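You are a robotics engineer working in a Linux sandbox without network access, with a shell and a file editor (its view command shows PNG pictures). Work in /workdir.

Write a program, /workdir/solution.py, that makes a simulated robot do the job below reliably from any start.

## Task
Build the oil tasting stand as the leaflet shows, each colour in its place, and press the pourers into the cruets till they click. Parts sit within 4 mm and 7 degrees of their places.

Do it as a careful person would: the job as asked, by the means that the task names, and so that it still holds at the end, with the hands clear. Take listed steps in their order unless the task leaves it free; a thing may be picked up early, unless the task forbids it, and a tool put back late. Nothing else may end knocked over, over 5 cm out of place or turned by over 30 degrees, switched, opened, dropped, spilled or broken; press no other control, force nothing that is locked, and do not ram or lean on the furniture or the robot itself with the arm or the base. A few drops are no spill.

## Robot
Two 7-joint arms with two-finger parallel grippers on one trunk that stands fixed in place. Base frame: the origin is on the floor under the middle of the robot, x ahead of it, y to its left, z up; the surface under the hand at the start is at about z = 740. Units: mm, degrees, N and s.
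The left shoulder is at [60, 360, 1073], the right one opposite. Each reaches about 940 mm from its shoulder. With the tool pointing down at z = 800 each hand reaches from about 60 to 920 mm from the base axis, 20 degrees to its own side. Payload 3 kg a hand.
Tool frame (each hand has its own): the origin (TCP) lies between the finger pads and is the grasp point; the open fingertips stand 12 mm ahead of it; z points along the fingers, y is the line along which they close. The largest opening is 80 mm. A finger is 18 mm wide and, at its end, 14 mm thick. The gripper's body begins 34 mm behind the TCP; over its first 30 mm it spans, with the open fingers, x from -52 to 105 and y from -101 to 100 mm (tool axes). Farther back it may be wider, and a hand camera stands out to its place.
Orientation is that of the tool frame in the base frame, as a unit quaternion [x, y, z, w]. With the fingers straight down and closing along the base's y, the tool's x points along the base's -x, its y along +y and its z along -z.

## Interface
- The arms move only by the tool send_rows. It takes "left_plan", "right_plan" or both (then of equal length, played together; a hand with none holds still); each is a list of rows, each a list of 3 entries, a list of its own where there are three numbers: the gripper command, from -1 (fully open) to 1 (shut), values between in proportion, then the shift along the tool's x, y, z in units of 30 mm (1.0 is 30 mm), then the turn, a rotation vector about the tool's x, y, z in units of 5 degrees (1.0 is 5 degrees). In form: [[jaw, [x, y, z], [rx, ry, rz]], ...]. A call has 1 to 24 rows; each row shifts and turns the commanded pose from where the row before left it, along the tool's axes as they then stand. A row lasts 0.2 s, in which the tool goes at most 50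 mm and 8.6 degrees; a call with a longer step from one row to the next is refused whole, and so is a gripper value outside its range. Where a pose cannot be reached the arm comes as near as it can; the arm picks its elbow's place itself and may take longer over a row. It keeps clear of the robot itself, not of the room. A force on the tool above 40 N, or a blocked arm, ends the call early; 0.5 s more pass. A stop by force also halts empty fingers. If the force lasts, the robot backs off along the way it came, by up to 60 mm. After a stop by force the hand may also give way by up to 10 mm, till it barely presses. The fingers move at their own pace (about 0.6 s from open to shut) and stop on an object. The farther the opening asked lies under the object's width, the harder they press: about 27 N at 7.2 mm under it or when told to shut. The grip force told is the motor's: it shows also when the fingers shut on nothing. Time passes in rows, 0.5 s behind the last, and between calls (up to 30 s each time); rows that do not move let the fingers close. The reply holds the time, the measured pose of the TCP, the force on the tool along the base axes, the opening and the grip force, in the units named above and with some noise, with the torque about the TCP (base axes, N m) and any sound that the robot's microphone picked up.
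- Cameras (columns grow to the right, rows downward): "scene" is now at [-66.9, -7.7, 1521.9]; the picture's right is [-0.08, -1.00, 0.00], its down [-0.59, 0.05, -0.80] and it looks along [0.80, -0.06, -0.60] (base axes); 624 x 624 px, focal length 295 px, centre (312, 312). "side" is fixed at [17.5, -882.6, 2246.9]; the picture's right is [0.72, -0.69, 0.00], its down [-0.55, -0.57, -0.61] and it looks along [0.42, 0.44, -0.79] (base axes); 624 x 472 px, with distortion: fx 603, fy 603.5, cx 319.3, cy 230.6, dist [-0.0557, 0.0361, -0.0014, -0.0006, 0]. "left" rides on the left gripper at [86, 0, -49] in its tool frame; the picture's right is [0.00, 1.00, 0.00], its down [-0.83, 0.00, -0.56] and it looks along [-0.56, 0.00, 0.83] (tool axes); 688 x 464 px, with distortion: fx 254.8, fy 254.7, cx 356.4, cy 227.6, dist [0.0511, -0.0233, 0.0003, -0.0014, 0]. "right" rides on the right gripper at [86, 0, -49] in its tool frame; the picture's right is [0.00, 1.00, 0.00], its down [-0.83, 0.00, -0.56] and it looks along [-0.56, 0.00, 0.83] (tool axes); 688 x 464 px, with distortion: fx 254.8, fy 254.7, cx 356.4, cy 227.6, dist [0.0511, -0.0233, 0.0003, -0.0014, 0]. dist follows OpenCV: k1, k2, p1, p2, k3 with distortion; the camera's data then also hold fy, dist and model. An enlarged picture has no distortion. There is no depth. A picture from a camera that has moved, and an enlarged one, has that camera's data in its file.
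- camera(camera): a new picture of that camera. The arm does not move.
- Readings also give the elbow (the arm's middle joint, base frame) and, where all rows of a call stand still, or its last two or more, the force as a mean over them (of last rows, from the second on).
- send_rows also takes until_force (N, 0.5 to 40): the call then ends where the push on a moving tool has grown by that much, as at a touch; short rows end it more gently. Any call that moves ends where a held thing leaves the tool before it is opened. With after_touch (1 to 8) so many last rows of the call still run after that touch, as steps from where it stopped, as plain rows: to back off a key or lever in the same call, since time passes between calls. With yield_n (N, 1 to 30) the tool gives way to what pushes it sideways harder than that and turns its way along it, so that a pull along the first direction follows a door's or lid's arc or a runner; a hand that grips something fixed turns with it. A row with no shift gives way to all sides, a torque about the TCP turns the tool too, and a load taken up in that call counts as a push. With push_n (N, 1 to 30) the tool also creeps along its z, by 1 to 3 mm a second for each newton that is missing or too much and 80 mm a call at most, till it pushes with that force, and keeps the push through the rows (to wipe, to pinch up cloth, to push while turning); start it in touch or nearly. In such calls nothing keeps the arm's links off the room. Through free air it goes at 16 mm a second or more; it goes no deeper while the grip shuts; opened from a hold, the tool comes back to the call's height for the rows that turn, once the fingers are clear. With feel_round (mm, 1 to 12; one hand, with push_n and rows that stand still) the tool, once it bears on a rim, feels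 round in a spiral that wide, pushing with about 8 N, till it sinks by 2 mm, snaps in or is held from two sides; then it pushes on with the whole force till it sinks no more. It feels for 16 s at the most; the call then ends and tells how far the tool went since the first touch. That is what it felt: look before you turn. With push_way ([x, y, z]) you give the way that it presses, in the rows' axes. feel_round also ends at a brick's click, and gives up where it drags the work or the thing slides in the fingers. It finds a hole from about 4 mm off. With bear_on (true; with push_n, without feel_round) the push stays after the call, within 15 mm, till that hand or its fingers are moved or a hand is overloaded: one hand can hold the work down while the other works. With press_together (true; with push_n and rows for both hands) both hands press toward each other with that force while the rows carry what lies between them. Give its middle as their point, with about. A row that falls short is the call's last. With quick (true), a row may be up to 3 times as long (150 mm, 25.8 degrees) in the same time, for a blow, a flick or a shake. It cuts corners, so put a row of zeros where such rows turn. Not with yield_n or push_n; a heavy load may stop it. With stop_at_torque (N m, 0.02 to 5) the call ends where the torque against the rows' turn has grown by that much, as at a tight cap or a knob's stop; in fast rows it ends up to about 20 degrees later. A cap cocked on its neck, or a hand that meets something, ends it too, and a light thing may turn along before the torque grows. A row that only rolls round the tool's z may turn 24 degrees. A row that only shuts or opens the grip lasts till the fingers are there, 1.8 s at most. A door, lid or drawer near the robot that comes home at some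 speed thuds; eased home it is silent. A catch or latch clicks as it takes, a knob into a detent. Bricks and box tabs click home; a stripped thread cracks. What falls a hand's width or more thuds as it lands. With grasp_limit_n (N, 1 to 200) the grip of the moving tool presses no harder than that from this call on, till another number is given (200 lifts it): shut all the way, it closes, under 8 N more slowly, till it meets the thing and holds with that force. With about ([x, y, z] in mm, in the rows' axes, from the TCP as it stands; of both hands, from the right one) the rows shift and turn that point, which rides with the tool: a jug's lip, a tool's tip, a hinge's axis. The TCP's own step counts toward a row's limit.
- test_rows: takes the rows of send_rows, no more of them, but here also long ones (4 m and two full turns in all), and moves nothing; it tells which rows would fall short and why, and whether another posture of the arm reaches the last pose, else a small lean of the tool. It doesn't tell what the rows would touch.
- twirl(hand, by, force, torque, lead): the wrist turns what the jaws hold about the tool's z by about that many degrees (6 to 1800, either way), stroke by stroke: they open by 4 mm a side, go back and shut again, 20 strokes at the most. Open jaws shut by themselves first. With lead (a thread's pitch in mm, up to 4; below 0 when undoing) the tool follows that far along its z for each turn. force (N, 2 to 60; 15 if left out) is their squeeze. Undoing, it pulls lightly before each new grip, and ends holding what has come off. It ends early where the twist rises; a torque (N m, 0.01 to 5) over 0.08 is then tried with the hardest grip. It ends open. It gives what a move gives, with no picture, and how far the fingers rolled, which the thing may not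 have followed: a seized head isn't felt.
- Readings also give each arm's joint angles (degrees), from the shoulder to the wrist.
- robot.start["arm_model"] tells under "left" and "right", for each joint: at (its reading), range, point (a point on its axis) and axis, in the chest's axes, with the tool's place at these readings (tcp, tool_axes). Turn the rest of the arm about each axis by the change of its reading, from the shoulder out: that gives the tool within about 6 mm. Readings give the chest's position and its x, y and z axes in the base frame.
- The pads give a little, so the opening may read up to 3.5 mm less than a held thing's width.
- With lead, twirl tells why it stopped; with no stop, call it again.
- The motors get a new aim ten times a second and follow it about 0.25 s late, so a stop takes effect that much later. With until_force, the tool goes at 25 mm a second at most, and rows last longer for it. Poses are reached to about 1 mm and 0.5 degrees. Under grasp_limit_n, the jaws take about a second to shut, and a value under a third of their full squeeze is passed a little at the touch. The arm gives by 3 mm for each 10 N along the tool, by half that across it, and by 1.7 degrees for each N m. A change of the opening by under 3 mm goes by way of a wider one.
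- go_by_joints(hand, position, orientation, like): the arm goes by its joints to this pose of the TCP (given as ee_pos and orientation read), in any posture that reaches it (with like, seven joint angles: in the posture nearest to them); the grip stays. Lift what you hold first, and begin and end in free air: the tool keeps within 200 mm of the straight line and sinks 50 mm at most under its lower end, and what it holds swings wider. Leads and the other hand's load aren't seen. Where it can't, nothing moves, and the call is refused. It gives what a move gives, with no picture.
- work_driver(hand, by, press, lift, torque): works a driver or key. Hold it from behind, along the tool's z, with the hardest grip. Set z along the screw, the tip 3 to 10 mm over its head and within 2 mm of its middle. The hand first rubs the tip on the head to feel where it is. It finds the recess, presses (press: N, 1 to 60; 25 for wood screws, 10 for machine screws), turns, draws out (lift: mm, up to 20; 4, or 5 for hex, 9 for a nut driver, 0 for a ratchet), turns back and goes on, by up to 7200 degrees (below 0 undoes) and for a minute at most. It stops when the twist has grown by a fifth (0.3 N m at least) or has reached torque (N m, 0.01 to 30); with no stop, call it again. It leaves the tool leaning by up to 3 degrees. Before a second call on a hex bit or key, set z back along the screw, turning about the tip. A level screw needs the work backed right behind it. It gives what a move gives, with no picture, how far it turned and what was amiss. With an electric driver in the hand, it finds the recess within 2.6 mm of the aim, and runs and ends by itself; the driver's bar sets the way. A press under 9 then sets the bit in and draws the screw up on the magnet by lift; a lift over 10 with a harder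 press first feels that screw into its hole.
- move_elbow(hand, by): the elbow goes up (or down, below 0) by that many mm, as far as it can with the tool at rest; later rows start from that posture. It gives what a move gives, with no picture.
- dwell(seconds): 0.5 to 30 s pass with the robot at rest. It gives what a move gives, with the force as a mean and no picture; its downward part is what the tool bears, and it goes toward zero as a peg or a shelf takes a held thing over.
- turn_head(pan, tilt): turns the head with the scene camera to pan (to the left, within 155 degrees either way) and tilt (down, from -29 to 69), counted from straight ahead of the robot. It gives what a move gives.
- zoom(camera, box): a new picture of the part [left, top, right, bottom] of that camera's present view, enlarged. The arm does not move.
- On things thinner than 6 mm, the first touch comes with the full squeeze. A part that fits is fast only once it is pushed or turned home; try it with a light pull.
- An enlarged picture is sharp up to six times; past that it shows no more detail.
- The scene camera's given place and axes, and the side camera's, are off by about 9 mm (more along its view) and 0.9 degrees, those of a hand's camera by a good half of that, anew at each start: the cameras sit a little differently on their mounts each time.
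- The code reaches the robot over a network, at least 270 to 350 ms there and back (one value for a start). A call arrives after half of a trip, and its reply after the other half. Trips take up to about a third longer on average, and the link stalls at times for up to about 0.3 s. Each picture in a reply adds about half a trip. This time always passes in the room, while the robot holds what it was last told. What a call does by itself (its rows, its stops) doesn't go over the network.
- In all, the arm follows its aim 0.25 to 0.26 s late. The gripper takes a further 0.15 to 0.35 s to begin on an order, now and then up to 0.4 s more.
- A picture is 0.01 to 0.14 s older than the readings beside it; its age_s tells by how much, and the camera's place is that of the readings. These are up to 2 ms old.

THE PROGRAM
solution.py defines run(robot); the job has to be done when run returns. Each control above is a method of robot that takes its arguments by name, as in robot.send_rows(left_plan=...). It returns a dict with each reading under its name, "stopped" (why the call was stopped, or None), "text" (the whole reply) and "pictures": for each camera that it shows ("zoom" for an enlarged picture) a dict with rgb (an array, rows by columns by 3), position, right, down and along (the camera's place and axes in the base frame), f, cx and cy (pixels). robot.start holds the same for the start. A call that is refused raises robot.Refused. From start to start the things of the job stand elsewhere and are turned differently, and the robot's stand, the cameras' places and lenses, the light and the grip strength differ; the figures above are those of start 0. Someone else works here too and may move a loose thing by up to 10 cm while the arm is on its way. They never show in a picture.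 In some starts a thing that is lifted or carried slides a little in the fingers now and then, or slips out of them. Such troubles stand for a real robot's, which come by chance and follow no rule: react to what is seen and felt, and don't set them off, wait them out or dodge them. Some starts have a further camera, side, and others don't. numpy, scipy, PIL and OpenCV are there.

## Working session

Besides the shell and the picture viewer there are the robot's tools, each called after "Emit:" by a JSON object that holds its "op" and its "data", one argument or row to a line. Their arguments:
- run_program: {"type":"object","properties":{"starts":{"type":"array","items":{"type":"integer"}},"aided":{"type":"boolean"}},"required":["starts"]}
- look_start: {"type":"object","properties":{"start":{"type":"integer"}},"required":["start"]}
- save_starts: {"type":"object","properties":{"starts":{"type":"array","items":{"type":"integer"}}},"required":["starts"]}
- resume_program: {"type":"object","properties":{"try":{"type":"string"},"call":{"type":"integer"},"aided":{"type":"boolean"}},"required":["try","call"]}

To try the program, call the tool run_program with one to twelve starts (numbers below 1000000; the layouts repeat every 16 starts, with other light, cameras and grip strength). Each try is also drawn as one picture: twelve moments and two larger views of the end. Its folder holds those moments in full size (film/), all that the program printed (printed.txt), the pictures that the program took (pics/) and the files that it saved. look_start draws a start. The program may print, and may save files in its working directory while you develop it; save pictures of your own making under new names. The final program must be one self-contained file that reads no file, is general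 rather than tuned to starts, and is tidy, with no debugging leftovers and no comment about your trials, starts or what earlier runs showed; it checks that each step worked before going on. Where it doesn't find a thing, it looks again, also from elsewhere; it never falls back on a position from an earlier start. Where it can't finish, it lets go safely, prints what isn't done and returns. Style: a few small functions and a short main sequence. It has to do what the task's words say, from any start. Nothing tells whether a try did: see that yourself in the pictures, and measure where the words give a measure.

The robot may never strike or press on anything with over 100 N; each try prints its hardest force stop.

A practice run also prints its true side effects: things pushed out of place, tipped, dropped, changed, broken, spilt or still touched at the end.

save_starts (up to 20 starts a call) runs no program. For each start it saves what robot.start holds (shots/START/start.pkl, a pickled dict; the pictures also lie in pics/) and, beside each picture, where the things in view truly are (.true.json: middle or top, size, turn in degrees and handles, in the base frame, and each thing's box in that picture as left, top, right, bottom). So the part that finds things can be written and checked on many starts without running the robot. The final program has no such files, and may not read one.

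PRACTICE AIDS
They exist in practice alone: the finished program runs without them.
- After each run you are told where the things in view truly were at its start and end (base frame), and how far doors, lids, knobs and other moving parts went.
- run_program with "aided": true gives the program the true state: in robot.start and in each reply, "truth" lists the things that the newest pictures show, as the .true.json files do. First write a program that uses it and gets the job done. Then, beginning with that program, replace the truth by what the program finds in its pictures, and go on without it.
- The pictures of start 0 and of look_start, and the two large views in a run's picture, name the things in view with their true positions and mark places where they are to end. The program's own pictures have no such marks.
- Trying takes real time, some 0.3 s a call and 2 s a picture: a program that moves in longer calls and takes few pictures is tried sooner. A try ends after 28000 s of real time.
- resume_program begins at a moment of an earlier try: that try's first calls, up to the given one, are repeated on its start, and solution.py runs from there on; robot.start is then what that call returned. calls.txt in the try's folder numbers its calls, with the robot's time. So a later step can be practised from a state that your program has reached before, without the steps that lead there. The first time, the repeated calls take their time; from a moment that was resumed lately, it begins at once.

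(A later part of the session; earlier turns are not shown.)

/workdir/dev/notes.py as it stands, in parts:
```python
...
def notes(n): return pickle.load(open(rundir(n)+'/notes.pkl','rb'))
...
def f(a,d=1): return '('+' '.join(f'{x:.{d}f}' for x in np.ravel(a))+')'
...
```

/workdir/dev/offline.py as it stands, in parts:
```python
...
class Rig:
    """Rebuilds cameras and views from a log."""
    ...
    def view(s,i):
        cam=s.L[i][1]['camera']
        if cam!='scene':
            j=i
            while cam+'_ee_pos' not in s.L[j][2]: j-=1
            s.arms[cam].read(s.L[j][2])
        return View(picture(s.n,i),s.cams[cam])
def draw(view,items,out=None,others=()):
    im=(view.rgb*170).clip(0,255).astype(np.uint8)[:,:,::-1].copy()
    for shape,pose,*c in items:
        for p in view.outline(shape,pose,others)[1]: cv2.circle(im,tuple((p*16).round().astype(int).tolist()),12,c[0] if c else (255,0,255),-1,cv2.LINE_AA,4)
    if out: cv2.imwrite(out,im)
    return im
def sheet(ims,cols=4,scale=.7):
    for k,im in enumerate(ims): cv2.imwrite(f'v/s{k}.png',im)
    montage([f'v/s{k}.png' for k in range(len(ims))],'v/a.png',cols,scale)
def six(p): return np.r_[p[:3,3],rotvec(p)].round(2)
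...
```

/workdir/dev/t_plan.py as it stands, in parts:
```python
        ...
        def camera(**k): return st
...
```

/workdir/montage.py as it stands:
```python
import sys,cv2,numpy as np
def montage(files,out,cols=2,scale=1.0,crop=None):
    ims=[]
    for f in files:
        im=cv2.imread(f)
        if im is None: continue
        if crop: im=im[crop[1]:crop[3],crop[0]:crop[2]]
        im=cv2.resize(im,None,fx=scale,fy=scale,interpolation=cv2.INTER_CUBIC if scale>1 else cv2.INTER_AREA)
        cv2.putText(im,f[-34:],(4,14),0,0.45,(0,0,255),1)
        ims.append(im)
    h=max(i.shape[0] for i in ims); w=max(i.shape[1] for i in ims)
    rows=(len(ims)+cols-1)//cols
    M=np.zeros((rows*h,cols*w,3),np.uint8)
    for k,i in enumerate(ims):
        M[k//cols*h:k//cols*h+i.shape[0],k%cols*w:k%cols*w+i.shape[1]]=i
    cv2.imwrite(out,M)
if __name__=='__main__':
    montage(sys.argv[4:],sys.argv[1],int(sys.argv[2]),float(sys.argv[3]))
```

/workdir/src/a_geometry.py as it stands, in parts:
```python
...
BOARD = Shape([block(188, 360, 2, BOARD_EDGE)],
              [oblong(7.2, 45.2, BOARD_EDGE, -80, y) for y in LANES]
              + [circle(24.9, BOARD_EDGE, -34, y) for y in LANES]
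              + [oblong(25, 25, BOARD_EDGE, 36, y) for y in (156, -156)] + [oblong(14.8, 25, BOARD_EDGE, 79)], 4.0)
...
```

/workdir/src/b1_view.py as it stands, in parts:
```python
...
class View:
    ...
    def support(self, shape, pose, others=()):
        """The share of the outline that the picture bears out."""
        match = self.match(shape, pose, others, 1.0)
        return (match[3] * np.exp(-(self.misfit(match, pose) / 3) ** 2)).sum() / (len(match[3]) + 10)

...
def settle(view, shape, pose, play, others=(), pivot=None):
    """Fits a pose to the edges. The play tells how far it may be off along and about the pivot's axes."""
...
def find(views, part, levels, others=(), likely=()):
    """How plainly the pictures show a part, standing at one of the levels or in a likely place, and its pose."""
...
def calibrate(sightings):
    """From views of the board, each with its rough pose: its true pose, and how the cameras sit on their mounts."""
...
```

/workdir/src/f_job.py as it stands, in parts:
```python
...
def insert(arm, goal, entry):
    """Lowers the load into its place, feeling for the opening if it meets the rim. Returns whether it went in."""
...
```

Emit:
{"op": "run_program", "data": {
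  "starts": [200,201,130,128,129,133,135,142],
  "aided": true
}}

```text
start 200: the program ran to its end; ended at 923 s after 437 calls; force stops 0; side effects: none; picture: runs/013_start200/film.png
truly, at the start (base frame, mm): oak post middle [849.0, 195.0, 782.0], turned -80.0 degrees; oak post middle [903.0, -286.0, 782.0], turned -60.0 degrees; cruet rail middle [886.0, -42.0, 757.0], turned -91.0 degrees; lemon oil cruet middle [902.0, 272.0, 797.0], turned -93.0 degrees; dipping dish middle [764.0, -297.0, 755.0], turned -91.0 degrees; lemon tile middle [740.0, -465.0, 765.0], turned -90.0 degrees; basil oil cruet middle [694.0, 298.0, 797.0], turned -114.0 degrees; dipping dish middle [648.0, -284.0, 755.0], turned -116.0 degrees; basil tile middle [640.0, -465.0, 765.0], turned -90.0 degrees; chilli oil cruet middle [803.0, 255.0, 797.0], turned -60.0 degrees; dipping dish middle [777.0, -394.0, 755.0], turned -97.0 degrees; chilli tile middle [790.0, -465.0, 765.0], turned -90.0 degrees; garlic oil cruet middle [807.0, 398.0, 797.0], turned -69.0 degrees; dipping dish middle [578.0, -413.0, 755.0], turned -102.0 degrees; garlic tile middle [690.0, -465.0, 765.0], turned -90.0 degrees; tasting sign middle [865.0, -385.0, 855.0], turned -90.0 degrees
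truly, at the end (base frame, mm): oak post middle [757.0, 105.0, 793.0], turned -90.0 degrees; oak post middle [756.0, -206.0, 793.0], turned -90.0 degrees; cruet rail middle [758.0, -51.0, 822.0], turned -90.0 degrees; lemon oil cruet middle [759.0, 50.0, 821.0], turned -108.0 degrees; dipping dish middle [684.0, 52.0, 765.0], turned -61.0 degrees; lemon tile middle [639.0, 52.0, 770.0], turned -90.0 degrees; basil oil cruet middle [758.0, -18.0, 821.0], turned -127.0 degrees; dipping dish middle [684.0, -16.0, 765.0], turned -56.0 degrees; basil tile middle [639.0, -16.0, 770.0], turned -90.0 degrees; chilli oil cruet middle [758.0, -85.0, 821.0], turned -91.0 degrees; dipping dish middle [685.0, -83.0, 765.0], turned -21.0 degrees; chilli tile middle [639.0, -84.0, 770.0], turned -90.0 degrees; garlic oil cruet middle [756.0, -154.0, 821.0], turned -112.0 degrees; dipping dish middle [684.0, -152.0, 765.0], turned -72.0 degrees; garlic tile middle [639.0, -152.0, 770.0], turned -90.0 degrees; tasting sign middle [798.0, -50.0, 860.0], turned -90.0 degrees
The stand is built.
calls 438 robot time 922.7 cpu 108

start 201: the program ran to its end; ended at 998 s after 461 calls; force stops 0; side effects: none; picture: runs/013_start201/film.png
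truly, at the start (base frame, mm): oak post middle [822.0, 173.0, 782.0], turned -70.0 degrees; oak post middle [876.0, -281.0, 782.0], turned -64.0 degrees; cruet rail middle [878.0, -65.0, 757.0], turned -89.0 degrees; lemon oil cruet middle [944.0, 203.0, 797.0], turned -68.0 degrees; dipping dish middle [578.0, -161.0, 755.0], turned -73.0 degrees; lemon tile middle [740.0, -465.0, 765.0], turned -90.0 degrees; basil oil cruet middle [682.0, 281.0, 797.0], turned -108.0 degrees; dipping dish middle [579.0, -250.0, 755.0], turned -92.0 degrees; basil tile middle [640.0, -465.0, 765.0], turned -90.0 degrees; chilli oil cruet middle [870.0, 263.0, 797.0], turned -73.0 degrees; dipping dish middle [810.0, -374.0, 755.0], turned -93.0 degrees; chilli tile middle [790.0, -465.0, 765.0], turned -90.0 degrees; garlic oil cruet middle [700.0, 362.0, 797.0], turned -65.0 degrees; dipping dish middle [615.0, -347.0, 755.0], turned -52.0 degrees; garlic tile middle [690.0, -465.0, 765.0], turned -90.0 degrees; tasting sign middle [865.0, -385.0, 855.0], turned -90.0 degrees
truly, at the end (base frame, mm): oak post middle [756.0, 105.0, 792.0], turned -90.0 degrees; oak post middle [756.0, -206.0, 792.0], turned -90.0 degrees; cruet rail middle [756.0, -51.0, 821.0], turned -90.0 degrees; lemon oil cruet middle [756.0, 49.0, 821.0], turned -83.0 degrees; dipping dish middle [687.0, 51.0, 765.0], turned -57.0 degrees; lemon tile middle [640.0, 51.0, 770.0], turned -91.0 degrees; basil oil cruet middle [756.0, -18.0, 821.0], turned -123.0 degrees; dipping dish middle [686.0, -15.0, 765.0], turned -77.0 degrees; basil tile middle [639.0, -16.0, 770.0], turned -90.0 degrees; chilli oil cruet middle [755.0, -85.0, 821.0], turned -102.0 degrees; dipping dish middle [686.0, -83.0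, 765.0], turned -47.0 degrees; chilli tile middle [639.0, -85.0, 770.0], turned -90.0 degrees; garlic oil cruet middle [756.0, -153.0, 821.0], turned -109.0 degrees; dipping dish middle [686.0, -152.0, 765.0], turned -37.0 degrees; garlic tile middle [639.0, -152.0, 770.0], turned -90.0 degrees; tasting sign middle [799.0, -51.0, 860.0], turned -90.0 degrees
Trouble: the green dish does not go in.
The stand is built.
calls 462 robot time 997.4 cpu 168

start 130: the program ran to its end; ended at 915 s after 352 calls; force stops 0; side effects: none; picture: runs/013_start130/film.png
truly, at the start (base frame, mm): oak post middle [829.0, 190.0, 782.0], turned -76.0 degrees; oak post middle [832.0, -287.0, 782.0], turned -115.0 degrees; cruet rail middle [886.0, -79.0, 757.0], turned -92.0 degrees; lemon oil cruet middle [940.0, 288.0, 797.0], turned -96.0 degrees; dipping dish middle [741.0, -303.0, 755.0], turned -107.0 degrees; lemon tile middle [740.0, -465.0, 765.0], turned -90.0 degrees; basil oil cruet middle [821.0, 281.0, 797.0], turned -76.0 degrees; dipping dish middle [655.0, -304.0, 755.0], turned -120.0 degrees; basil tile middle [640.0, -465.0, 765.0], turned -90.0 degrees; chilli oil cruet middle [838.0, 389.0, 797.0], turned -118.0 degrees; dipping dish middle [801.0, -382.0, 755.0], turned -75.0 degrees; chilli tile middle [790.0, -465.0, 765.0], turned -90.0 degrees; garlic oil cruet middle [628.0, 256.0, 797.0], turned -102.0 degrees; dipping dish middle [608.0, -384.0, 755.0], turned -86.0 degrees; garlic tile middle [690.0, -465.0, 765.0], turned -90.0 degrees; tasting sign middle [865.0, -385.0, 855.0], turned -90.0 degrees
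truly, at the end (base frame, mm): oak post middle [755.0, 106.0, 792.0], turned -90.0 degrees; oak post middle [755.0, -206.0, 792.0], turned -90.0 degrees; cruet rail middle [838.0, -57.0, 763.0], turned -90.0 degrees; lemon oil cruet middle [940.0, 288.0, 797.0], turned -96.0 degrees; dipping dish middle [686.0, 52.0, 765.0], turned -69.0 degrees; lemon tile middle [639.0, 52.0, 770.0], turned -91.0 degrees; basil oil cruet middle [821.0, 281.0, 797.0], turned -76.0 degrees; dipping dish middle [685.0, -17.0, 765.0], turned -105.0 degrees; basil tile middle [639.0, -16.0, 770.0], turned -91.0 degrees; chilli oil cruet middle [838.0, 389.0, 797.0], turned -118.0 degrees; dipping dish middle [686.0, -83.0, 765.0], turned -41.0 degrees; chilli tile middle [639.0, -83.0, 770.0], turned -91.0 degrees; garlic oil cruet middle [628.0, 256.0, 797.0], turned -102.0 degrees; dipping dish middle [685.0, -152.0, 765.0], turned -40.0 degrees; garlic tile middle [639.0, -152.0, 770.0], turned -90.0 degrees; tasting sign middle [865.0, -385.0, 855.0], turned -90.0 degrees
Trouble: the oak rail is no longer in the fingers.
Trouble: the fingers did not close on the oak rail.
Trouble: the fingers did not close on the oak rail.
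Trouble: the oak rail is not where it was.
Trouble: the oak rail does not go in.
Giving up: the rail step cannot be finished.
Not done: oak rail, yellow cruet, green cruet, red cruet, blue cruet, steel pourer, steel pourer, steel pourer, steel pourer, slate sign.
calls 353 robot time 914.5 cpu 384

start 128: the program ran to its end; ended at 2212 s after 407 calls; force stops 0; side effects: none; picture: runs/013_start128/film.png
truly, at the start (base frame, mm): oak post middle [848.0, 141.0, 782.0], turned -98.0 degrees; oak post middle [883.0, -281.0, 782.0], turned -118.0 degrees; cruet rail middle [883.0, -76.0, 757.0], turned -92.0 degrees; lemon oil cruet middle [827.0, 255.0, 797.0], turned -85.0 degrees; dipping dish middle [695.0, -300.0, 755.0], turned -79.0 degrees; lemon tile middle [740.0, -465.0, 765.0], turned -90.0 degrees; basil oil cruet middle [668.0, 295.0, 797.0], turned -106.0 degrees; dipping dish middle [572.0, -210.0, 755.0], turned -115.0 degrees; basil tile middle [640.0, -465.0, 765.0], turned -90.0 degrees; chilli oil cruet middle [836.0, 407.0, 797.0], turned -83.0 degrees; dipping dish middle [766.0, -381.0, 755.0], turned -80.0 degrees; chilli tile middle [790.0, -465.0, 765.0], turned -90.0 degrees; garlic oil cruet middle [766.0, 386.0, 797.0], turned -90.0 degrees; dipping dish middle [609.0, -314.0, 755.0], turned -100.0 degrees; garlic tile middle [690.0, -465.0, 765.0], turned -90.0 degrees; tasting sign middle [865.0, -385.0, 855.0], turned -90.0 degrees
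truly, at the end (base frame, mm): oak post middle [788.0, 148.0, 752.0], turned -88.0 degrees; oak post middle [755.0, -207.0, 792.0], turned -90.0 degrees; cruet rail middle [883.0, -76.0, 757.0], turned -92.0 degrees; lemon oil cruet middle [827.0, 255.0, 797.0], turned -85.0 degrees; dipping dish middle [685.0, 52.0, 765.0], turned -48.0 degrees; lemon tile middle [638.0, 51.0, 770.0], turned -90.0 degrees; basil oil cruet middle [668.0, 295.0, 797.0], turned -106.0 degrees; dipping dish middle [685.0, -16.0, 765.0], turned -84.0 degrees; basil tile middle [638.0, -17.0, 770.0], turned -90.0 degrees; chilli oil cruet middle [836.0, 407.0, 797.0], turned -83.0 degrees; dipping dish middle [684.0, -84.0, 765.0], turned -20.0 degrees; chilli tile middle [638.0, -85.0, 770.0], turned -90.0 degrees; garlic oil cruet middle [766.0, 386.0, 797.0], turned -90.0 degrees; dipping dish middle [685.0, -153.0, 765.0], turned -100.0 degrees; garlic tile middle [639.0, -153.0, 770.0], turned -90.0 degrees; tasting sign middle [865.0, -385.0, 855.0], turned -90.0 degrees
Trouble: the oak post is no longer in the fingers.
Trouble: no post can be found and reached.
Trouble: no post can be found and reached.
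Trouble: no post can be found and reached.
Trouble: no post can be found and reached.
Giving up: the post step cannot be finished.
Not done: oak post, oak rail, yellow cruet, green cruet, red cruet, blue cruet, steel pourer, steel pourer, steel pourer, steel pourer, slate sign.
calls 408 robot time 2211.8 cpu 2158

start 129: the program ran to its end; ended at 1108 s after 498 calls; force stops 0; side effects: none; picture: runs/013_start129/film.png
truly, at the start (base frame, mm): oak post middle [850.0, 165.0, 782.0], turned -103.0 degrees; oak post middle [878.0, -247.0, 782.0], turned -80.0 degrees; cruet rail middle [884.0, -43.0, 757.0], turned -90.0 degrees; lemon oil cruet middle [845.0, 260.0, 797.0], turned -126.0 degrees; dipping dish middle [725.0, -289.0, 755.0], turned -111.0 degrees; lemon tile middle [740.0, -465.0, 765.0], turned -90.0 degrees; basil oil cruet middle [678.0, 304.0, 797.0], turned -60.0 degrees; dipping dish middle [622.0, -294.0, 755.0], turned -72.0 degrees; basil tile middle [640.0, -465.0, 765.0], turned -90.0 degrees; chilli oil cruet middle [833.0, 365.0, 797.0], turned -77.0 degrees; dipping dish middle [727.0, -380.0, 755.0], turned -89.0 degrees; chilli tile middle [790.0, -465.0, 765.0], turned -90.0 degrees; garlic oil cruet middle [712.0, 412.0, 797.0], turned -67.0 degrees; dipping dish middle [639.0, -378.0, 755.0], turned -104.0 degrees; garlic tile middle [690.0, -465.0, 765.0], turned -90.0 degrees; tasting sign middle [865.0, -385.0, 855.0], turned -90.0 degrees
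truly, at the end (base frame, mm): oak post middle [756.0, -208.0, 792.0], turned -91.0 degrees; oak post middle [756.0, 104.0, 792.0], turned -90.0 degrees; cruet rail middle [757.0, -52.0, 821.0], turned -90.0 degrees; lemon oil cruet middle [845.0, 260.0, 797.0], turned -126.0 degrees; dipping dish middle [687.0, 51.0, 765.0], turned -75.0 degrees; lemon tile middle [640.0, 51.0, 770.0], turned -90.0 degrees; basil oil cruet middle [678.0, 304.0, 797.0], turned -60.0 degrees; dipping dish middle [687.0, -18.0, 765.0], turned -42.0 degrees; basil tile middle [640.0, -18.0, 770.0], turned -90.0 degrees; chilli oil cruet middle [833.0, 365.0, 797.0], turned -77.0 degrees; dipping dish middle [687.0, -85.0, 765.0], turned -29.0 degrees; chilli tile middle [639.0, -86.0, 770.0], turned -90.0 degrees; garlic oil cruet middle [712.0, 409.0, 797.0], turned -67.0 degrees; dipping dish middle [686.0, -153.0, 765.0], turned -74.0 degrees; garlic tile middle [639.0, -153.0, 770.0], turned -90.0 degrees; tasting sign middle [865.0, -385.0, 855.0], turned -90.0 degrees
Trouble: the yellow dish is no longer in the fingers.
Trouble: the blue cruet does not go in.
Trouble: the blue cruet does not go in.
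Trouble: the blue cruet does not go in.
Trouble: the blue cruet does not go in.
Trouble: the blue cruet does not go in.
Giving up: the cruet step cannot be finished.
Not done: yellow cruet, green cruet, red cruet, blue cruet, steel pourer, steel pourer, steel pourer, steel pourer, slate sign.
calls 499 robot time 1108.3 cpu 303

start 133: the program ran to its end; ended at 863 s after 309 calls; force stops 0; side effects: none; picture: runs/013_start133/film.png
truly, at the start (base frame, mm): oak post middle [830.0, 178.0, 782.0], turned -76.0 degrees; oak post middle [860.0, -269.0, 782.0], turned -102.0 degrees; cruet rail middle [867.0, -64.0, 757.0], turned -90.0 degrees; lemon oil cruet middle [927.0, 229.0, 797.0], turned -99.0 degrees; dipping dish middle [797.0, -300.0, 755.0], turned -113.0 degrees; lemon tile middle [740.0, -465.0, 765.0], turned -90.0 degrees; basil oil cruet middle [856.0, 247.0, 797.0], turned -115.0 degrees; dipping dish middle [656.0, -272.0, 755.0], turned -88.0 degrees; basil tile middle [640.0, -465.0, 765.0], turned -90.0 degrees; chilli oil cruet middle [777.0, 250.0, 797.0], turned -68.0 degrees; dipping dish middle [721.0, -378.0, 755.0], turned -106.0 degrees; chilli tile middle [790.0, -465.0, 765.0], turned -90.0 degrees; garlic oil cruet middle [703.0, 367.0, 797.0], turned -79.0 degrees; dipping dish middle [617.0, -367.0, 755.0], turned -59.0 degrees; garlic tile middle [690.0, -465.0, 765.0], turned -90.0 degrees; tasting sign middle [865.0, -385.0, 855.0], turned -90.0 degrees
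truly, at the end (base frame, mm): oak post middle [830.0, 178.0, 782.0], turned -76.0 degrees; oak post middle [860.0, -269.0, 782.0], turned -102.0 degrees; cruet rail middle [867.0, -64.0, 757.0], turned -90.0 degrees; lemon oil cruet middle [927.0, 229.0, 797.0], turned -99.0 degrees; dipping dish middle [797.0, -300.0, 755.0], turned -113.0 degrees; lemon tile middle [638.0, 51.0, 770.0], turned -90.0 degrees; basil oil cruet middle [856.0, 247.0, 797.0], turned -115.0 degrees; dipping dish middle [656.0, -272.0, 755.0], turned -88.0 degrees; basil tile middle [640.0, -464.0, 765.0], turned -90.0 degrees; chilli oil cruet middle [777.0, 250.0, 797.0], turned -68.0 degrees; dipping dish middle [721.0, -378.0, 755.0], turned -106.0 degrees; chilli tile middle [638.0, -85.0, 770.0], turned -90.0 degrees; garlic oil cruet middle [703.0, 367.0, 797.0], turned -79.0 degrees; dipping dish middle [617.0, -367.0, 755.0], turned -59.0 degrees; garlic tile middle [638.0, -152.0, 770.0], turned -90.0 degrees; tasting sign middle [865.0, -385.0, 855.0], turned -90.0 degrees
Trouble: the fingers met something on their way down to the blue tile.
Trouble: the red tile is not where it was.
Trouble: the fingers met something on their way down to the green tile.
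Trouble: no tile can be found and reached.
Trouble: the fingers met something on their way down to the green tile.
Giving up: the tile step cannot be finished.
Not done: green tile, yellow dish, green dish, red dish, blue dish, oak post, oak post, oak rail, yellow cruet, green cruet, red cruet, blue cruet, steel pourer, steel pourer, steel pourer, steel pourer, slate sign.
calls 310 robot time 862.9 cpu 433

start 135: the program ran to its end; ended at 951 s after 307 calls; force stops 0; side effects: none; picture: runs/013_start135/film.png
truly, at the start (base frame, mm): oak post middle [829.0, 181.0, 782.0], turned -66.0 degrees; oak post middle [826.0, -346.0, 782.0], turned -126.0 degrees; cruet rail middle [884.0, -73.0, 757.0], turned -90.0 degrees; lemon oil cruet middle [830.0, 263.0, 797.0], turned -78.0 degrees; dipping dish middle [723.0, -305.0, 755.0], turned -90.0 degrees; lemon tile middle [740.0, -465.0, 765.0], turned -90.0 degrees; basil oil cruet middle [725.0, 276.0, 797.0], turned -128.0 degrees; dipping dish middle [642.0, -279.0, 755.0], turned -83.0 degrees; basil tile middle [640.0, -465.0, 765.0], turned -90.0 degrees; chilli oil cruet middle [916.0, 377.0, 797.0], turned -92.0 degrees; dipping dish middle [737.0, -386.0, 755.0], turned -111.0 degrees; chilli tile middle [790.0, -465.0, 765.0], turned -90.0 degrees; garlic oil cruet middle [844.0, 360.0, 797.0], turned -69.0 degrees; dipping dish middle [566.0, -369.0, 755.0], turned -92.0 degrees; garlic tile middle [690.0, -465.0, 765.0], turned -90.0 degrees; tasting sign middle [865.0, -385.0, 855.0], turned -90.0 degrees
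truly, at the end (base frame, mm): oak post middle [829.0, 181.0, 782.0], turned -66.0 degrees; oak post middle [826.0, -346.0, 782.0], turned -126.0 degrees; cruet rail middle [884.0, -73.0, 757.0], turned -90.0 degrees; lemon oil cruet middle [830.0, 263.0, 797.0], turned -78.0 degrees; dipping dish middle [723.0, -305.0, 755.0], turned -90.0 degrees; lemon tile middle [740.0, -465.0, 765.0], turned -90.0 degrees; basil oil cruet middle [725.0, 276.0, 797.0], turned -128.0 degrees; dipping dish middle [642.0, -279.0, 755.0], turned -83.0 degrees; basil tile middle [619.0, -379.0, 743.0], turned -90.0 degrees; chilli oil cruet middle [916.0, 377.0, 797.0], turned -92.0 degrees; dipping dish middle [737.0, -386.0, 755.0], turned -111.0 degrees; chilli tile middle [638.0, -84.0, 770.0], turned -90.0 degrees; garlic oil cruet middle [844.0, 360.0, 797.0], turned -69.0 degrees; dipping dish middle [566.0, -369.0, 755.0], turned -92.0 degrees; garlic tile middle [638.0, -153.0, 770.0], turned -90.0 degrees; tasting sign middle [865.0, -385.0, 855.0], turned -90.0 degrees
Trouble: the green tile is no longer in the fingers.
Trouble: the green tile is not where it was.
Trouble: the green tile is not where it was.
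Trouble: the green tile is not where it was.
Trouble: the green tile is not where it was.
Giving up: the tile step cannot be finished.
Not done: yellow tile, green tile, yellow dish, green dish, red dish, blue dish, oak post, oak post, oak rail, yellow cruet, green cruet, red cruet, blue cruet, steel pourer, steel pourer, steel pourer, steel pourer, slate sign.
calls 308 robot time 950.6 cpu 430

start 142: the program ran to its end; ended at 827 s after 263 calls; force stops 0; side effects: none; picture: runs/013_start142/film.png
truly, at the start (base frame, mm): oak post middle [840.0, 202.0, 782.0], turned -89.0 degrees; oak post middle [820.0, -355.0, 782.0], turned -93.0 degrees; cruet rail middle [872.0, -62.0, 757.0], turned -89.0 degrees; lemon oil cruet middle [929.0, 295.0, 797.0], turned -62.0 degrees; dipping dish middle [743.0, -290.0, 755.0], turned -108.0 degrees; lemon tile middle [740.0, -465.0, 765.0], turned -90.0 degrees; basil oil cruet middle [754.0, 259.0, 797.0], turned -53.0 degrees; dipping dish middle [601.0, -292.0, 755.0], turned -89.0 degrees; basil tile middle [640.0, -465.0, 765.0], turned -90.0 degrees; chilli oil cruet middle [896.0, 387.0, 797.0], turned -76.0 degrees; dipping dish middle [731.0, -366.0, 755.0], turned -107.0 degrees; chilli tile middle [790.0, -465.0, 765.0], turned -90.0 degrees; garlic oil cruet middle [717.0, 338.0, 797.0], turned -104.0 degrees; dipping dish middle [597.0, -385.0, 755.0], turned -58.0 degrees; garlic tile middle [690.0, -465.0, 765.0], turned -90.0 degrees; tasting sign middle [865.0, -385.0, 855.0], turned -90.0 degrees
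truly, at the end (base frame, mm): oak post middle [840.0, 202.0, 782.0], turned -89.0 degrees; oak post middle [820.0, -355.0, 782.0], turned -93.0 degrees; cruet rail middle [872.0, -62.0, 757.0], turned -89.0 degrees; lemon oil cruet middle [929.0, 295.0, 797.0], turned -62.0 degrees; dipping dish middle [743.0, -290.0, 755.0], turned -108.0 degrees; lemon tile middle [583.0, 43.0, 743.0], turned -64.0 degrees; basil oil cruet middle [754.0, 259.0, 797.0], turned -53.0 degrees; dipping dish middle [601.0, -292.0, 755.0], turned -89.0 degrees; basil tile middle [641.0, -19.0, 784.0], turned -91.0 degrees; chilli oil cruet middle [896.0, 387.0, 797.0], turned -76.0 degrees; dipping dish middle [738.0, -372.0, 755.0], turned -108.0 degrees; chilli tile middle [645.0, -86.0, 784.0], turned -89.0 degrees; garlic oil cruet middle [717.0, 338.0, 797.0], turned -104.0 degrees; dipping dish middle [597.0, -385.0, 755.0], turned -58.0 degrees; garlic tile middle [643.0, -154.0, 784.0], turned -90.0 degrees; tasting sign middle [865.0, -385.0, 855.0], turned -90.0 degrees
Trouble: the walnut board is not where it was.
Trouble: the blue dish is not where it was.
Trouble: the blue dish is not where it was.
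Trouble: the blue dish is not where it was.
Trouble: the blue dish is not where it was.
Giving up: the dish step cannot be finished.
Not done: yellow dish, green dish, red dish, blue dish, oak post, oak post, oak rail, yellow cruet, green cruet, red cruet, blue cruet, steel pourer, steel pourer, steel pourer, steel pourer, slate sign.
calls 264 robot time 826.4 cpu 452
```

```bash
cd /workdir; export OMP_NUM_THREADS=1 OPENBLAS_NUM_THREADS=1; python3 dev/notes.py "
for s in (200,201,130,128,129,133,135,142): digest((13,s)); print()
"
```

```text
200 122:rdiR l9.3 y-0.3 | 157:ydiR l8.7 y7.8 hold(0.84 0.50 0.72)(-1 -1 1)4 | 231:opoR l12.5 f-0.1 | 303:gcrL after0.61(3 -1)'' | 321:ycrL host0.59(3 -0) | 363:spoL hold(0.35 0.28 0.38)(-3 1 2)1 | 417:ssiR hold(0.51 0.57 0.47)(-1 -7 -2)1

201 37:btiR l13.3 f0.3 | 122:gdiR l8.4 y5.7 hold(0.63 0.65 0.71)(3 0 0)7 l8.8 y8.3 l8.7 y6.2 hold(0.81 0.77 0.70)(2 1 0)6 TROUBLE | 227:rdiR l8.1 y-0.3 | 300:bcrL l1.6 | 441:ssiR hold(0.60 0.63 0.48)(1 0 -2)1

130 138:ydiR gone[yellow dish 0.00] | 206:opoL host0.65(3 -0) l13.6 f0.2 | 225:oraR TROUBLE | 247:oraR TROUBLE | 264:oraR TROUBLE | 282:oraR gone[oak rail 0.29] | 284:oraL gone[oak rail 0.16] TROUBLE | 302:oraR gone[oak rail 0.26] hold(0.51 0.46 0.61)(7 -1 -2)15 host0.67(3 1) l19.4 f18.7 l19.6 f19.4 l19.6 f19.4 l19.7 f19.6 l7.5 TROUBLE

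128 182:opoL TROUBLE TROUBLE TROUBLE TROUBLE TROUBLE

129 68:gtiR l14.6 f0.6 | 151:ydiR TROUBLE | 220:opoR l12.5 f-0.3 | 239:oraR hold(0.70 0.65 0.58)(4 -0 1)0 | 255:bcrL TROUBLE | 307:bcrL l1.6 TROUBLE | 355:bcrL TROUBLE | 408:bcrL TROUBLE | 457:bcrL TROUBLE

133 38:btiR TROUBLE | 64:btiR gone[blue tile 0.11] | 67:btiR TROUBLE | 123:btiR gone[blue tile 0.17] | 169:gtiR TROUBLE | 231:ytiR TROUBLE | 300:gtiR TROUBLE

135 68:gtiR TROUBLE | 138:gtiR gone[green tile 0.29] TROUBLE | 191:gtiR gone[green tile 0.29] TROUBLE | 247:gtiR gone[green tile 0.27] | 249:gtiR gone[green tile 0.21] TROUBLE | 303:gtiR gone[green tile 0.30] TROUBLE

142 63:btiR gone[blue tile 0.20] | 67:btiR gone[blue tile 0.27] | 72:btiR hold(0.59 0.59 0.55)(2 0 -3)3 host0.34(3 -1) l10.1 y9.9 hold(0.62 0.58 0.71)(-9 1 -5)5 host0.39(1 1) host0.38(-0 0) l4.6 y4.5 after0.66(-2 1)'' | 104:rtiR hold(0.58 0.66 0.72)(-9 1 -10)2 host0.42(-0 -0) l4.7 y4.4 | 126:gtiR hold(0.66 0.70 0.67)(-2 -0 -5)2 host0.36(0 1) hold(0.72 0.76 0.69)(-2 1 -4)1 host0.41(-1 -1) host0.42(-0 -0) l4.4 y4.2 | 151:ytiR hold(0.71 0.68 0.71)(-6 1 -9)2 host0.39(-0 1) l4.5 y4.4 after0.36(-3 -1)'' | 173:rdiR hold(0.50 0.46 0.51)(-8 -1 -8)9 host0.22(1 0) hold(0.52 0.51 0.61)(0 -2 -2)8 TROUBLE | 199:bdiR gone[blue dish 0.04] TROUBLE | 210:bdiR gone[blue dish 0.03] TROUBLE | 221:bdiR gone[blue dish 0.05] TROUBLE | 260:bdiR gone[blue dish 0.05] TROUBLE
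```

```bash
cd /workdir; export OMP_NUM_THREADS=1 OPENBLAS_NUM_THREADS=1; cat lg.py | head -60; python3 dev/notes.py "
n=(13,142); tell(n,0,125)
"
```

```text
import functools,pickle,sys,glob,cv2,numpy as np
from montage import montage
np.set_printoptions(suppress=True,precision=1,linewidth=190)
def rundir(n): return glob.glob(f'runs/{n:03d}_*' if isinstance(n,int) else f'runs/{n[0]:03d}_start{n[1]}')[0]
@functools.lru_cache(4)
def load(n): return pickle.load(open(rundir(n)+'/log.pkl','rb'))
@functools.lru_cache(64)
def picmap(n):
    files=sorted((f for f in glob.glob(f'{rundir(n)}/pics/*.png') if '/000_' not in f),key=lambda f:int(f.split('/')[-1].split('_')[0]))
    return dict(zip([i for i,l in enumerate(load(n)) if l[0] in('zoom','camera')],files))
def picfile(n,i): return picmap(n)[i]
def calls(n,a,b,name=None):
    L=load(n)
    for i in range(a,min(b+1,len(L))):
        c,kw,r,tag=L[i]
        s=[k[:-5] for k in kw if k.endswith('_plan')]
        o={k:v for k,v in kw.items() if not k.endswith('_plan') and k!='push_way'}
        line=f'{i} {c[:5]} {o} '
        if s:
            s=s[0]; line+=f"{s[0]} n={len(kw[s+'_plan'])} {r[s+'_ee_pos']} F{r.get(s+'_mean force',r[s+'_force'])} g{r[s+'_finger_gap']} {(r['stopped'] or '')[:70]} {[v for k,v in r.items() if 'sound' in k or 'heard' in k or 'touch' in k] or ''}"
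        if tag: line+=str(tag.get('tag'))
        if name and c!='send_rows': line+=str([(t['centre'],t['yaw'],t['tilt']) for t in r.get('truth',[]) if name in t['name']])
        print(line)
def changes(n,name):
    last=None
    for i,(c,kw,r,tag) in enumerate(load(n)):
        v=[(t['centre'],t['yaw'],t['tilt']) for t in r.get('truth',[]) if name in t['name']]
        if v and v!=last: print(i,tag and (tag.get('tag'),tag.get('name')),v); last=v
def show(n,idx,cols=4,scale=.7): montage([picfile(n,i) for i in idx],'v/a.png',cols,scale)
def tagged(n,f): return [i for i,l in enumerate(load(n)) if l[3] and f(l[3])]
if __name__=='__main__': exec(sys.argv[1])
31 search slate sign (0.59)(863 -385 744) 
31 search yellow cruet (0.53)(930 294 739) 
31 search green cruet (0.54)(754 258 739) 
31 search red cruet (0.50)(897 387 739) 
31 search blue cruet (0.55)(718 337 739) 
31 search oak post (0.69)(840 201 739) 
31 search oak post (0.46)(820 -356 739) 
31 search steel pourer (0.61)(609 189 757) 
31 search steel pourer (0.60)(664 189 757) 
31 search steel pourer (0.59)(720 188 757) 
31 search steel pourer (0.47)(776 188 757) 
31 search yellow tile (0.37)(720 -282 744) 
31 search green tile (0.44)(639 -466 744) 
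31 search red tile (0.62)(788 -465 744) 
31 search blue tile (0.46)(600 -386 744) 
31 search yellow dish (0.54)(743 -291 739) 
31 search green dish (0.60)(601 -293 739) 
31 search red dish (0.49)(731 -367 739) 
31 search blue dish (0.14)(688 -465 739) 
31 search oak rail (0.64)(872 -63 751) 
31 search yellow tile (0.35)(739 -466 744) 
31 search blue dish (0.14)(702 -471 739) 
34 search blue dish (0.14)(702 -471 739) 
34 search blue dish (0.14)(702 -471 739) 
37 search blue dish (0.12)(702 -471 739) 
37 search blue dish (0.12)(702 -471 739) 
40 search blue dish (0.12)(702 -471 739) 
40 search blue dish (0.12)(702 -471 739) 
43 search blue dish (0.12)(702 -471 739) 
43 search blue dish (0.12)(702 -471 739) 
47 search blue dish (0.12)(702 -471 739) 
47 search blue dish (0.12)(702 -471 739) 
51 search blue dish (0.12)(702 -471 739) 
51 search blue dish (0.12)(702 -471 739) 
54 search blue dish (0.12)(702 -471 739) 
54 search blue dish (0.12)(702 -471 739) 
57 search blue dish (0.11)(676 -465 739) 
57 search blue dish (0.11)(676 -465 739) 
60 search blue dish (0.11)(676 -465 739) 
60 search blue dish (0.11)(676 -465 739) 
63 search blue dish (0.10)(678 -460 739) 
63 search blue dish (0.10)(678 -460 739) 
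63 plan blue tile (0.76)(600 -386 744) right (0, 0, 19) 0 [ -0. -25.  -0.] 0
65 gone blue tile (0.20) d(-1.0 3.0 0.0) r(0.0 0.0 6.5) 
65 pre blue tile (0.46) d(86.0 -72.8 0.0) r(0.0 0.0 34.6) vsT(-4.4 5.9 -0.7) 
65 plan blue tile (0.69)(686 -459 744) right (0, 0, 19) 0 [ -0. -25.  -0.] 0
67 pre blue tile (0.33) d(5.8 -6.4 0.0) r(0.0 0.0 -10.9) vsT(1.3 -0.4 -0.7) 
67 plan blue tile (0.65)(691 -465 744) right (0, 0, 19) 0 [ -0. -25.  -0.] 0
69 gone blue tile (0.27) d(4.1 -2.6 0.0) r(0.0 0.0 11.5) 
69 pre blue tile (0.32) d(3.5 0.2 0.0) r(0.0 0.0 21.6) vsT(4.9 -0.3 -0.7) 
69 plan blue tile (2.16)(695 -465 744) right (0, 0, 19) 0 [ -0. -20.  -0.] 0
72 pre blue tile (0.40) d(0.7 -0.4 0.0) r(0.0 0.0 -10.3) vsT(5.5 -0.7 -0.7) 
72 plan blue tile (0.97)(696 -466 744) right (0, 0, 19) 0 [ -0. -20.  -0.] 0
74 pre blue tile (0.38) d(0.5 -1.4 0.0) r(0.0 0.0 -0.0) vsT(6.1 -2.1 -0.7) 
76 down blue tile  d(-1.1 0.1 0.6) r(-0.1 -0.0 -0.1) 
80 hold blue tile (0.59 0.59 0.55) d(2.3 0.4 -3.5) r(0.4 -2.6 0.4) vsT(8.1 0.0 -3.8) tilt1 [ 2.3  0.4 -3.5]
80 host walnut board (0.34) d(3.1 -1.4 0.0) r(0.0 0.0 -0.6) 
83 aim blue tile  d(-0.2 -0.8 16.5) r(-0.0 0.2 0.2) 
84 lowered blue tile  d(0.0 -0.5 10.1) r(-0.0 0.2 0.2) 
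85 yield blue tile  d(0.0 -0.6 9.9) r(-0.5 0.2 0.2) 
88 hold blue tile (0.62 0.58 0.71) d(-8.8 1.1 -5.5) r(0.7 4.8 -0.7) vsT(-1.6 0.9 -10.2) tilt3 [-1.4 -1.2 -2. ]
88 host walnut board (0.39) d(0.7 1.0 0.0) r(0.0 0.0 0.5) 
90 hold blue tile (0.85 0.80 0.73) d(0.1 -0.1 -0.1) r(0.1 0.2 -0.1) vsT(0.5 0.2 -10.4) tilt2 [ 0.  -0.1 -0.2]
90 host walnut board (0.38) d(-0.3 0.0 0.0) r(0.0 0.0 -0.5) 
93 aim blue tile  d(0.4 0.6 17.4) r(0.1 -0.1 0.1) 
94 lowered blue tile  d(0.3 -0.1 4.6) r(0.2 -0.0 0.1) 
95 yield blue tile  d(0.4 -0.0 4.5) r(0.2 -0.1 0.1) 
98 after blue tile (0.66) d(-2.2 1.3 0.0) r(0.0 0.0 0.2) vsT(-2.6 1.7 -14.7) 
98 plan red tile (5.49)(788 -465 744) right (0, 0, 26) 0 [ -0. -30.  -0.] 0
100 pre red tile (0.54) d(6.9 -2.3 0.0) r(0.0 0.0 6.0) vsT(5.0 -2.1 -0.7) 
100 plan red tile (6.12)(795 -467 744) right (0, 0, 26) 0 [ -0. -15.  -0.] 0
102 pre red tile (0.40) d(-4.5 3.1 0.0) r(0.0 0.0 0.2) vsT(0.6 1.1 -0.7) 
102 plan red tile (6.11)(791 -464 744) right (0, 0, 26) 0 [ -0. -15.  -0.] 0
104 pre red tile (0.47) d(5.2 -3.0 0.0) r(0.0 0.0 -0.2) vsT(5.7 -1.9 -0.7) 
104 plan red tile (6.18)(796 -467 744) right (0, 0, 26) 0 [ -0. -15.  -0.] 0
106 pre red tile (0.45) d(0.4 -0.1 0.0) r(0.0 0.0 -0.0) vsT(6.2 -2.0 -0.7) 
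108 down red tile  d(-0.3 0.2 0.2) r(0.0 -0.3 -0.3) 
113 hold red tile (0.58 0.66 0.72) d(-8.6 0.8 -9.6) r(0.4 2.4 -0.2) vsT(-1.2 1.4 -10.4) [-2.2  2.  -4.8]
113 host walnut board (0.42) d(-0.3 -0.1 0.0) r(0.0 0.0 0.7) 
115 hold red tile (0.87 0.79 0.75) d(-0.0 0.2 -0.1) r(0.1 -0.0 0.2) vsT(0.3 0.4 -9.5) tilt3 [ 0.7  0.2 -0.9]
115 host walnut board (0.46) d(-0.1 0.5 0.0) r(0.0 0.0 0.2) 
118 aim red tile  d(0.6 -0.6 17.1) r(0.0 0.2 0.2) 
119 lowered red tile  d(0.6 0.1 4.7) r(-0.1 0.4 0.2) 
120 yield red tile  d(0.8 0.7 4.4) r(0.4 0.1 0.2) 
123 after red tile (0.63) d(-1.5 1.6 0.0) r(0.0 0.0 0.3) vsT(-3.4 2.4 -14.7) 
123 plan green tile (6.10)(639 -466 744) right (0, 0, 26) 0 [ -0. -30.  -0.] 0
```

```bash
cd /workdir; export OMP_NUM_THREADS=1 OPENBLAS_NUM_THREADS=1; cat > dev/t_cal3.py <<'E'
from notes import *
def recal(n,verbose=True):
    r=Rig(n); L=r.L; idx=[i for i,l in enumerate(L) if l[0]=='zoom'][:7]
    S=[]
    for i in idx:
        v=r.view(i); q,p=find([v],B,[740]); S.append((v,p))
        if verbose: print(' ',i,v.camera.name,f(q,2),six(p) if p is not None else None)
    return r,S,idx
if __name__=='__main__':
  for run,starts in ((13,(200,201,130,128,129,133,135,142)),(12,range(100,108))):
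    for s in starts:
        n=(run,s); st=notes(n)[0]['state']
        print(s,'table',f(st['table']),'board',six(st['things'][0][2]),*[k[0]+f(six(e)) for k,(e,w) in st['cams'].items()])
  recal((13,142)); recal((13,133))
E
python3 dev/t_cal3.py
```

```text
200 table (740.7) board [718.38 -50.03 740.7    0.     0.    -0.04] s(6.3 2.9 7.5 0.3 0.1 0.4) l(-5.4 5.0 -6.5 0.1 0.0 0.2) r(-2.0 0.8 -2.4 0.2 -0.3 0.3)
201 table (740.0) board [719.08 -49.89 739.96   0.     0.     0.26] s(21.4 3.0 -7.2 -0.4 -0.5 -0.3) l(-0.7 -0.0 7.3 0.4 0.0 -0.2) r(-0.7 8.4 -0.1 0.7 0.1 0.0)
130 table (739.3) board [719.6  -50.4  739.31   0.     0.     0.22] s(1.7 2.1 -16.0 0.6 -0.6 -0.9) l(-1.4 0.4 9.7 -0.1 0.4 -0.4) r(-0.2 6.5 5.2 0.3 0.2 -0.4)
128 table (739.6) board [718.75 -49.53 739.63   0.     0.     0.28] s(2.5 -2.1 -1.5 -0.1 -0.1 -0.3) l(-4.8 -0.3 -5.8 0.4 1.7 -0.4) r(1.6 0.3 -7.1 -0.5 0.3 -0.4)
129 table (739.2) board [719.46 -51.15 739.2    0.     0.    -0.17] s(1.3 7.6 11.3 1.3 0.4 -0.2) l(-0.1 1.3 7.6 0.3 -0.3 0.3) r(-3.4 -1.5 -2.9 0.2 -0.6 0.3)
133 table (740.9) board [718.39 -50.25 740.87   0.     0.    -0.08] s(-10.4 20.2 -19.1 0.4 0.3 -0.4) l(-3.4 -1.8 3.5 -0.1 0.2 -0.2) r(-2.3 0.6 -4.6 -0.2 0.5 -0.5)
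135 table (739.4) board [719.32 -49.69 739.39   0.     0.    -0.05] s(-2.9 4.1 -6.4 0.4 0.8 0.3) l(-1.0 2.6 -2.9 -0.2 0.1 0.5) r(5.5 -3.4 -3.4 0.5 0.4 -0.0)
142 table (739.3) board [719.3  -51.21 739.29   0.     0.    -0.05] s(1.4 2.6 8.1 -0.1 -0.5 1.3) l(1.5 -3.9 1.5 -0.3 0.2 0.3) r(3.3 -4.7 -6.8 -1.2 -0.4 0.2)
100 table (740.4) board [718.71 -50.4  740.38   0.     0.    -0.02] s(1.9 7.2 -15.3 0.3 -0.4 0.6) l(2.3 -2.5 -0.1 0.3 -0.5 0.4) r(3.3 5.1 3.3 -0.1 0.3 0.1)
101 table (739.4) board [719.41 -50.13 739.36   0.     0.     0.18] s(6.0 0.5 13.7 0.4 -0.4 0.3) l(-4.5 -0.1 7.7 -0.2 0.1 -0.7) r(7.7 3.3 15.9 0.1 0.2 0.2)
102 table (739.2) board [719.47 -50.02 739.16   0.     0.    -0.02] s(1.8 -0.8 3.1 -0.3 -0.1 0.0) l(-1.2 0.4 5.0 0.6 0.4 0.0) r(-1.9 2.0 -12.7 0.2 0.5 -0.3)
103 table (739.6) board [719.4  -50.54 739.56   0.     0.     0.07] s(-0.3 -7.0 15.2 1.1 0.5 0.6) l(4.4 0.8 6.3 -0.4 -0.3 -0.5) r(-2.2 -1.4 -6.3 0.3 -0.0 0.0)
104 table (739.2) board [719.79 -50.46 739.23   0.     0.    -0.  ] s(-6.1 -0.0 11.6 -0.2 1.3 -0.1) l(3.6 -2.8 9.6 -0.2 0.5 0.0) r(2.2 -0.3 -2.1 -0.1 -0.5 -0.1)
105 table (739.0) board [719.3  -50.8  738.98   0.     0.     0.06] s(6.7 11.1 -7.6 -0.6 -0.1 -0.5) l(-2.6 -1.0 -0.7 0.4 0.1 -0.4) r(2.5 3.0 -0.2 0.4 -0.3 0.4)
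106 table (740.6) board [718.3  -49.74 740.57   0.     0.     0.05] s(-5.6 0.7 -9.4 -1.0 0.2 -0.1) l(3.3 -2.3 9.8 0.1 0.1 0.1) r(-3.3 0.2 4.2 0.4 -0.7 -0.2)
107 table (739.4) board [719.81 -50.73 739.37   0.     0.     0.09] s(2.4 2.9 -7.3 -0.5 0.4 0.6) l(0.6 1.3 -3.3 -0.1 -0.3 -0.3) r(-6.0 -2.6 -7.1 0.5 -0.1 -0.5)
  7 scene (0.49) [722.66 -60.89 740.     0.     0.     1.39]
  9 left (0.69) [716.21 -51.31 740.     0.     0.     0.35]
  11 left (0.68) [716.45 -48.74 740.     0.     0.     0.29]
  13 left (0.80) [717.03 -47.78 740.     0.     0.     0.31]
  16 right (0.35) [721.37 -50.66 740.     0.     0.     0.06]
  18 right (0.30) [720.12 -46.13 740.     0.     0.    -0.06]
  20 right (0.29) [718.57 -59.12 740.     0.     0.    -0.53]
  7 scene (0.41) [740.57 -54.73 740.     0.     0.    -0.55]
  10 left (0.44) [718.41 -54.08 740.     0.     0.    -0.38]
  12 left (0.42) [716.2  -53.33 740.     0.     0.    -0.34]
  14 left (0.39) [715.36 -52.91 740.     0.     0.    -0.19]
  18 right (0.49) [719.84 -53.11 740.     0.     0.    -0.76]
  20 right (0.50) [720.12 -52.65 740.     0.     0.    -0.46]
  22 right (0.46) [720.47 -51.07 740.     0.     0.    -0.51]
```

```bash
cd /workdir; export OMP_NUM_THREADS=1 OPENBLAS_NUM_THREADS=1; rm -f v/a.png; cat > /tmp/x.py <<'E'
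import sys; sys.path.insert(0,'/workdir/dev')
from t_cal3 import *
r,S,idx=recal((13,142),False)
ims=[]
for v,p in S[4:]:
    fit=settle(v,BOARD,p,(4,4,6,.7,.7,.7)); print(six(fit),v.support(BOARD,fit))
    ims.append(draw(v,[(BOARD,fit)]))
b=calibrate(S)
for v,p in S[4:]:
    print(v.support(BOARD,b)); ims.append(draw(v,[(BOARD,b)]))
for v,p in S[:4]: print(v.support(BOARD,b))
sheet(ims,3,.9)
E
python3 /tmp/x.py
```

```text
[718.38 -48.22 733.33  -0.14  -1.46   0.08] 0.4459783404503512
[719.53 -48.42 735.89   0.23  -1.68  -0.06] 0.3784783246422019
[719.87 -52.58 734.78  -1.1   -0.62  -0.39] 0.4201288735479255
0.43117205264483777
0.3354484082971025
0.3551183624733925
0.7533063543778088
0.9023912401219628
0.9368420589521006
0.8607073554471377
```

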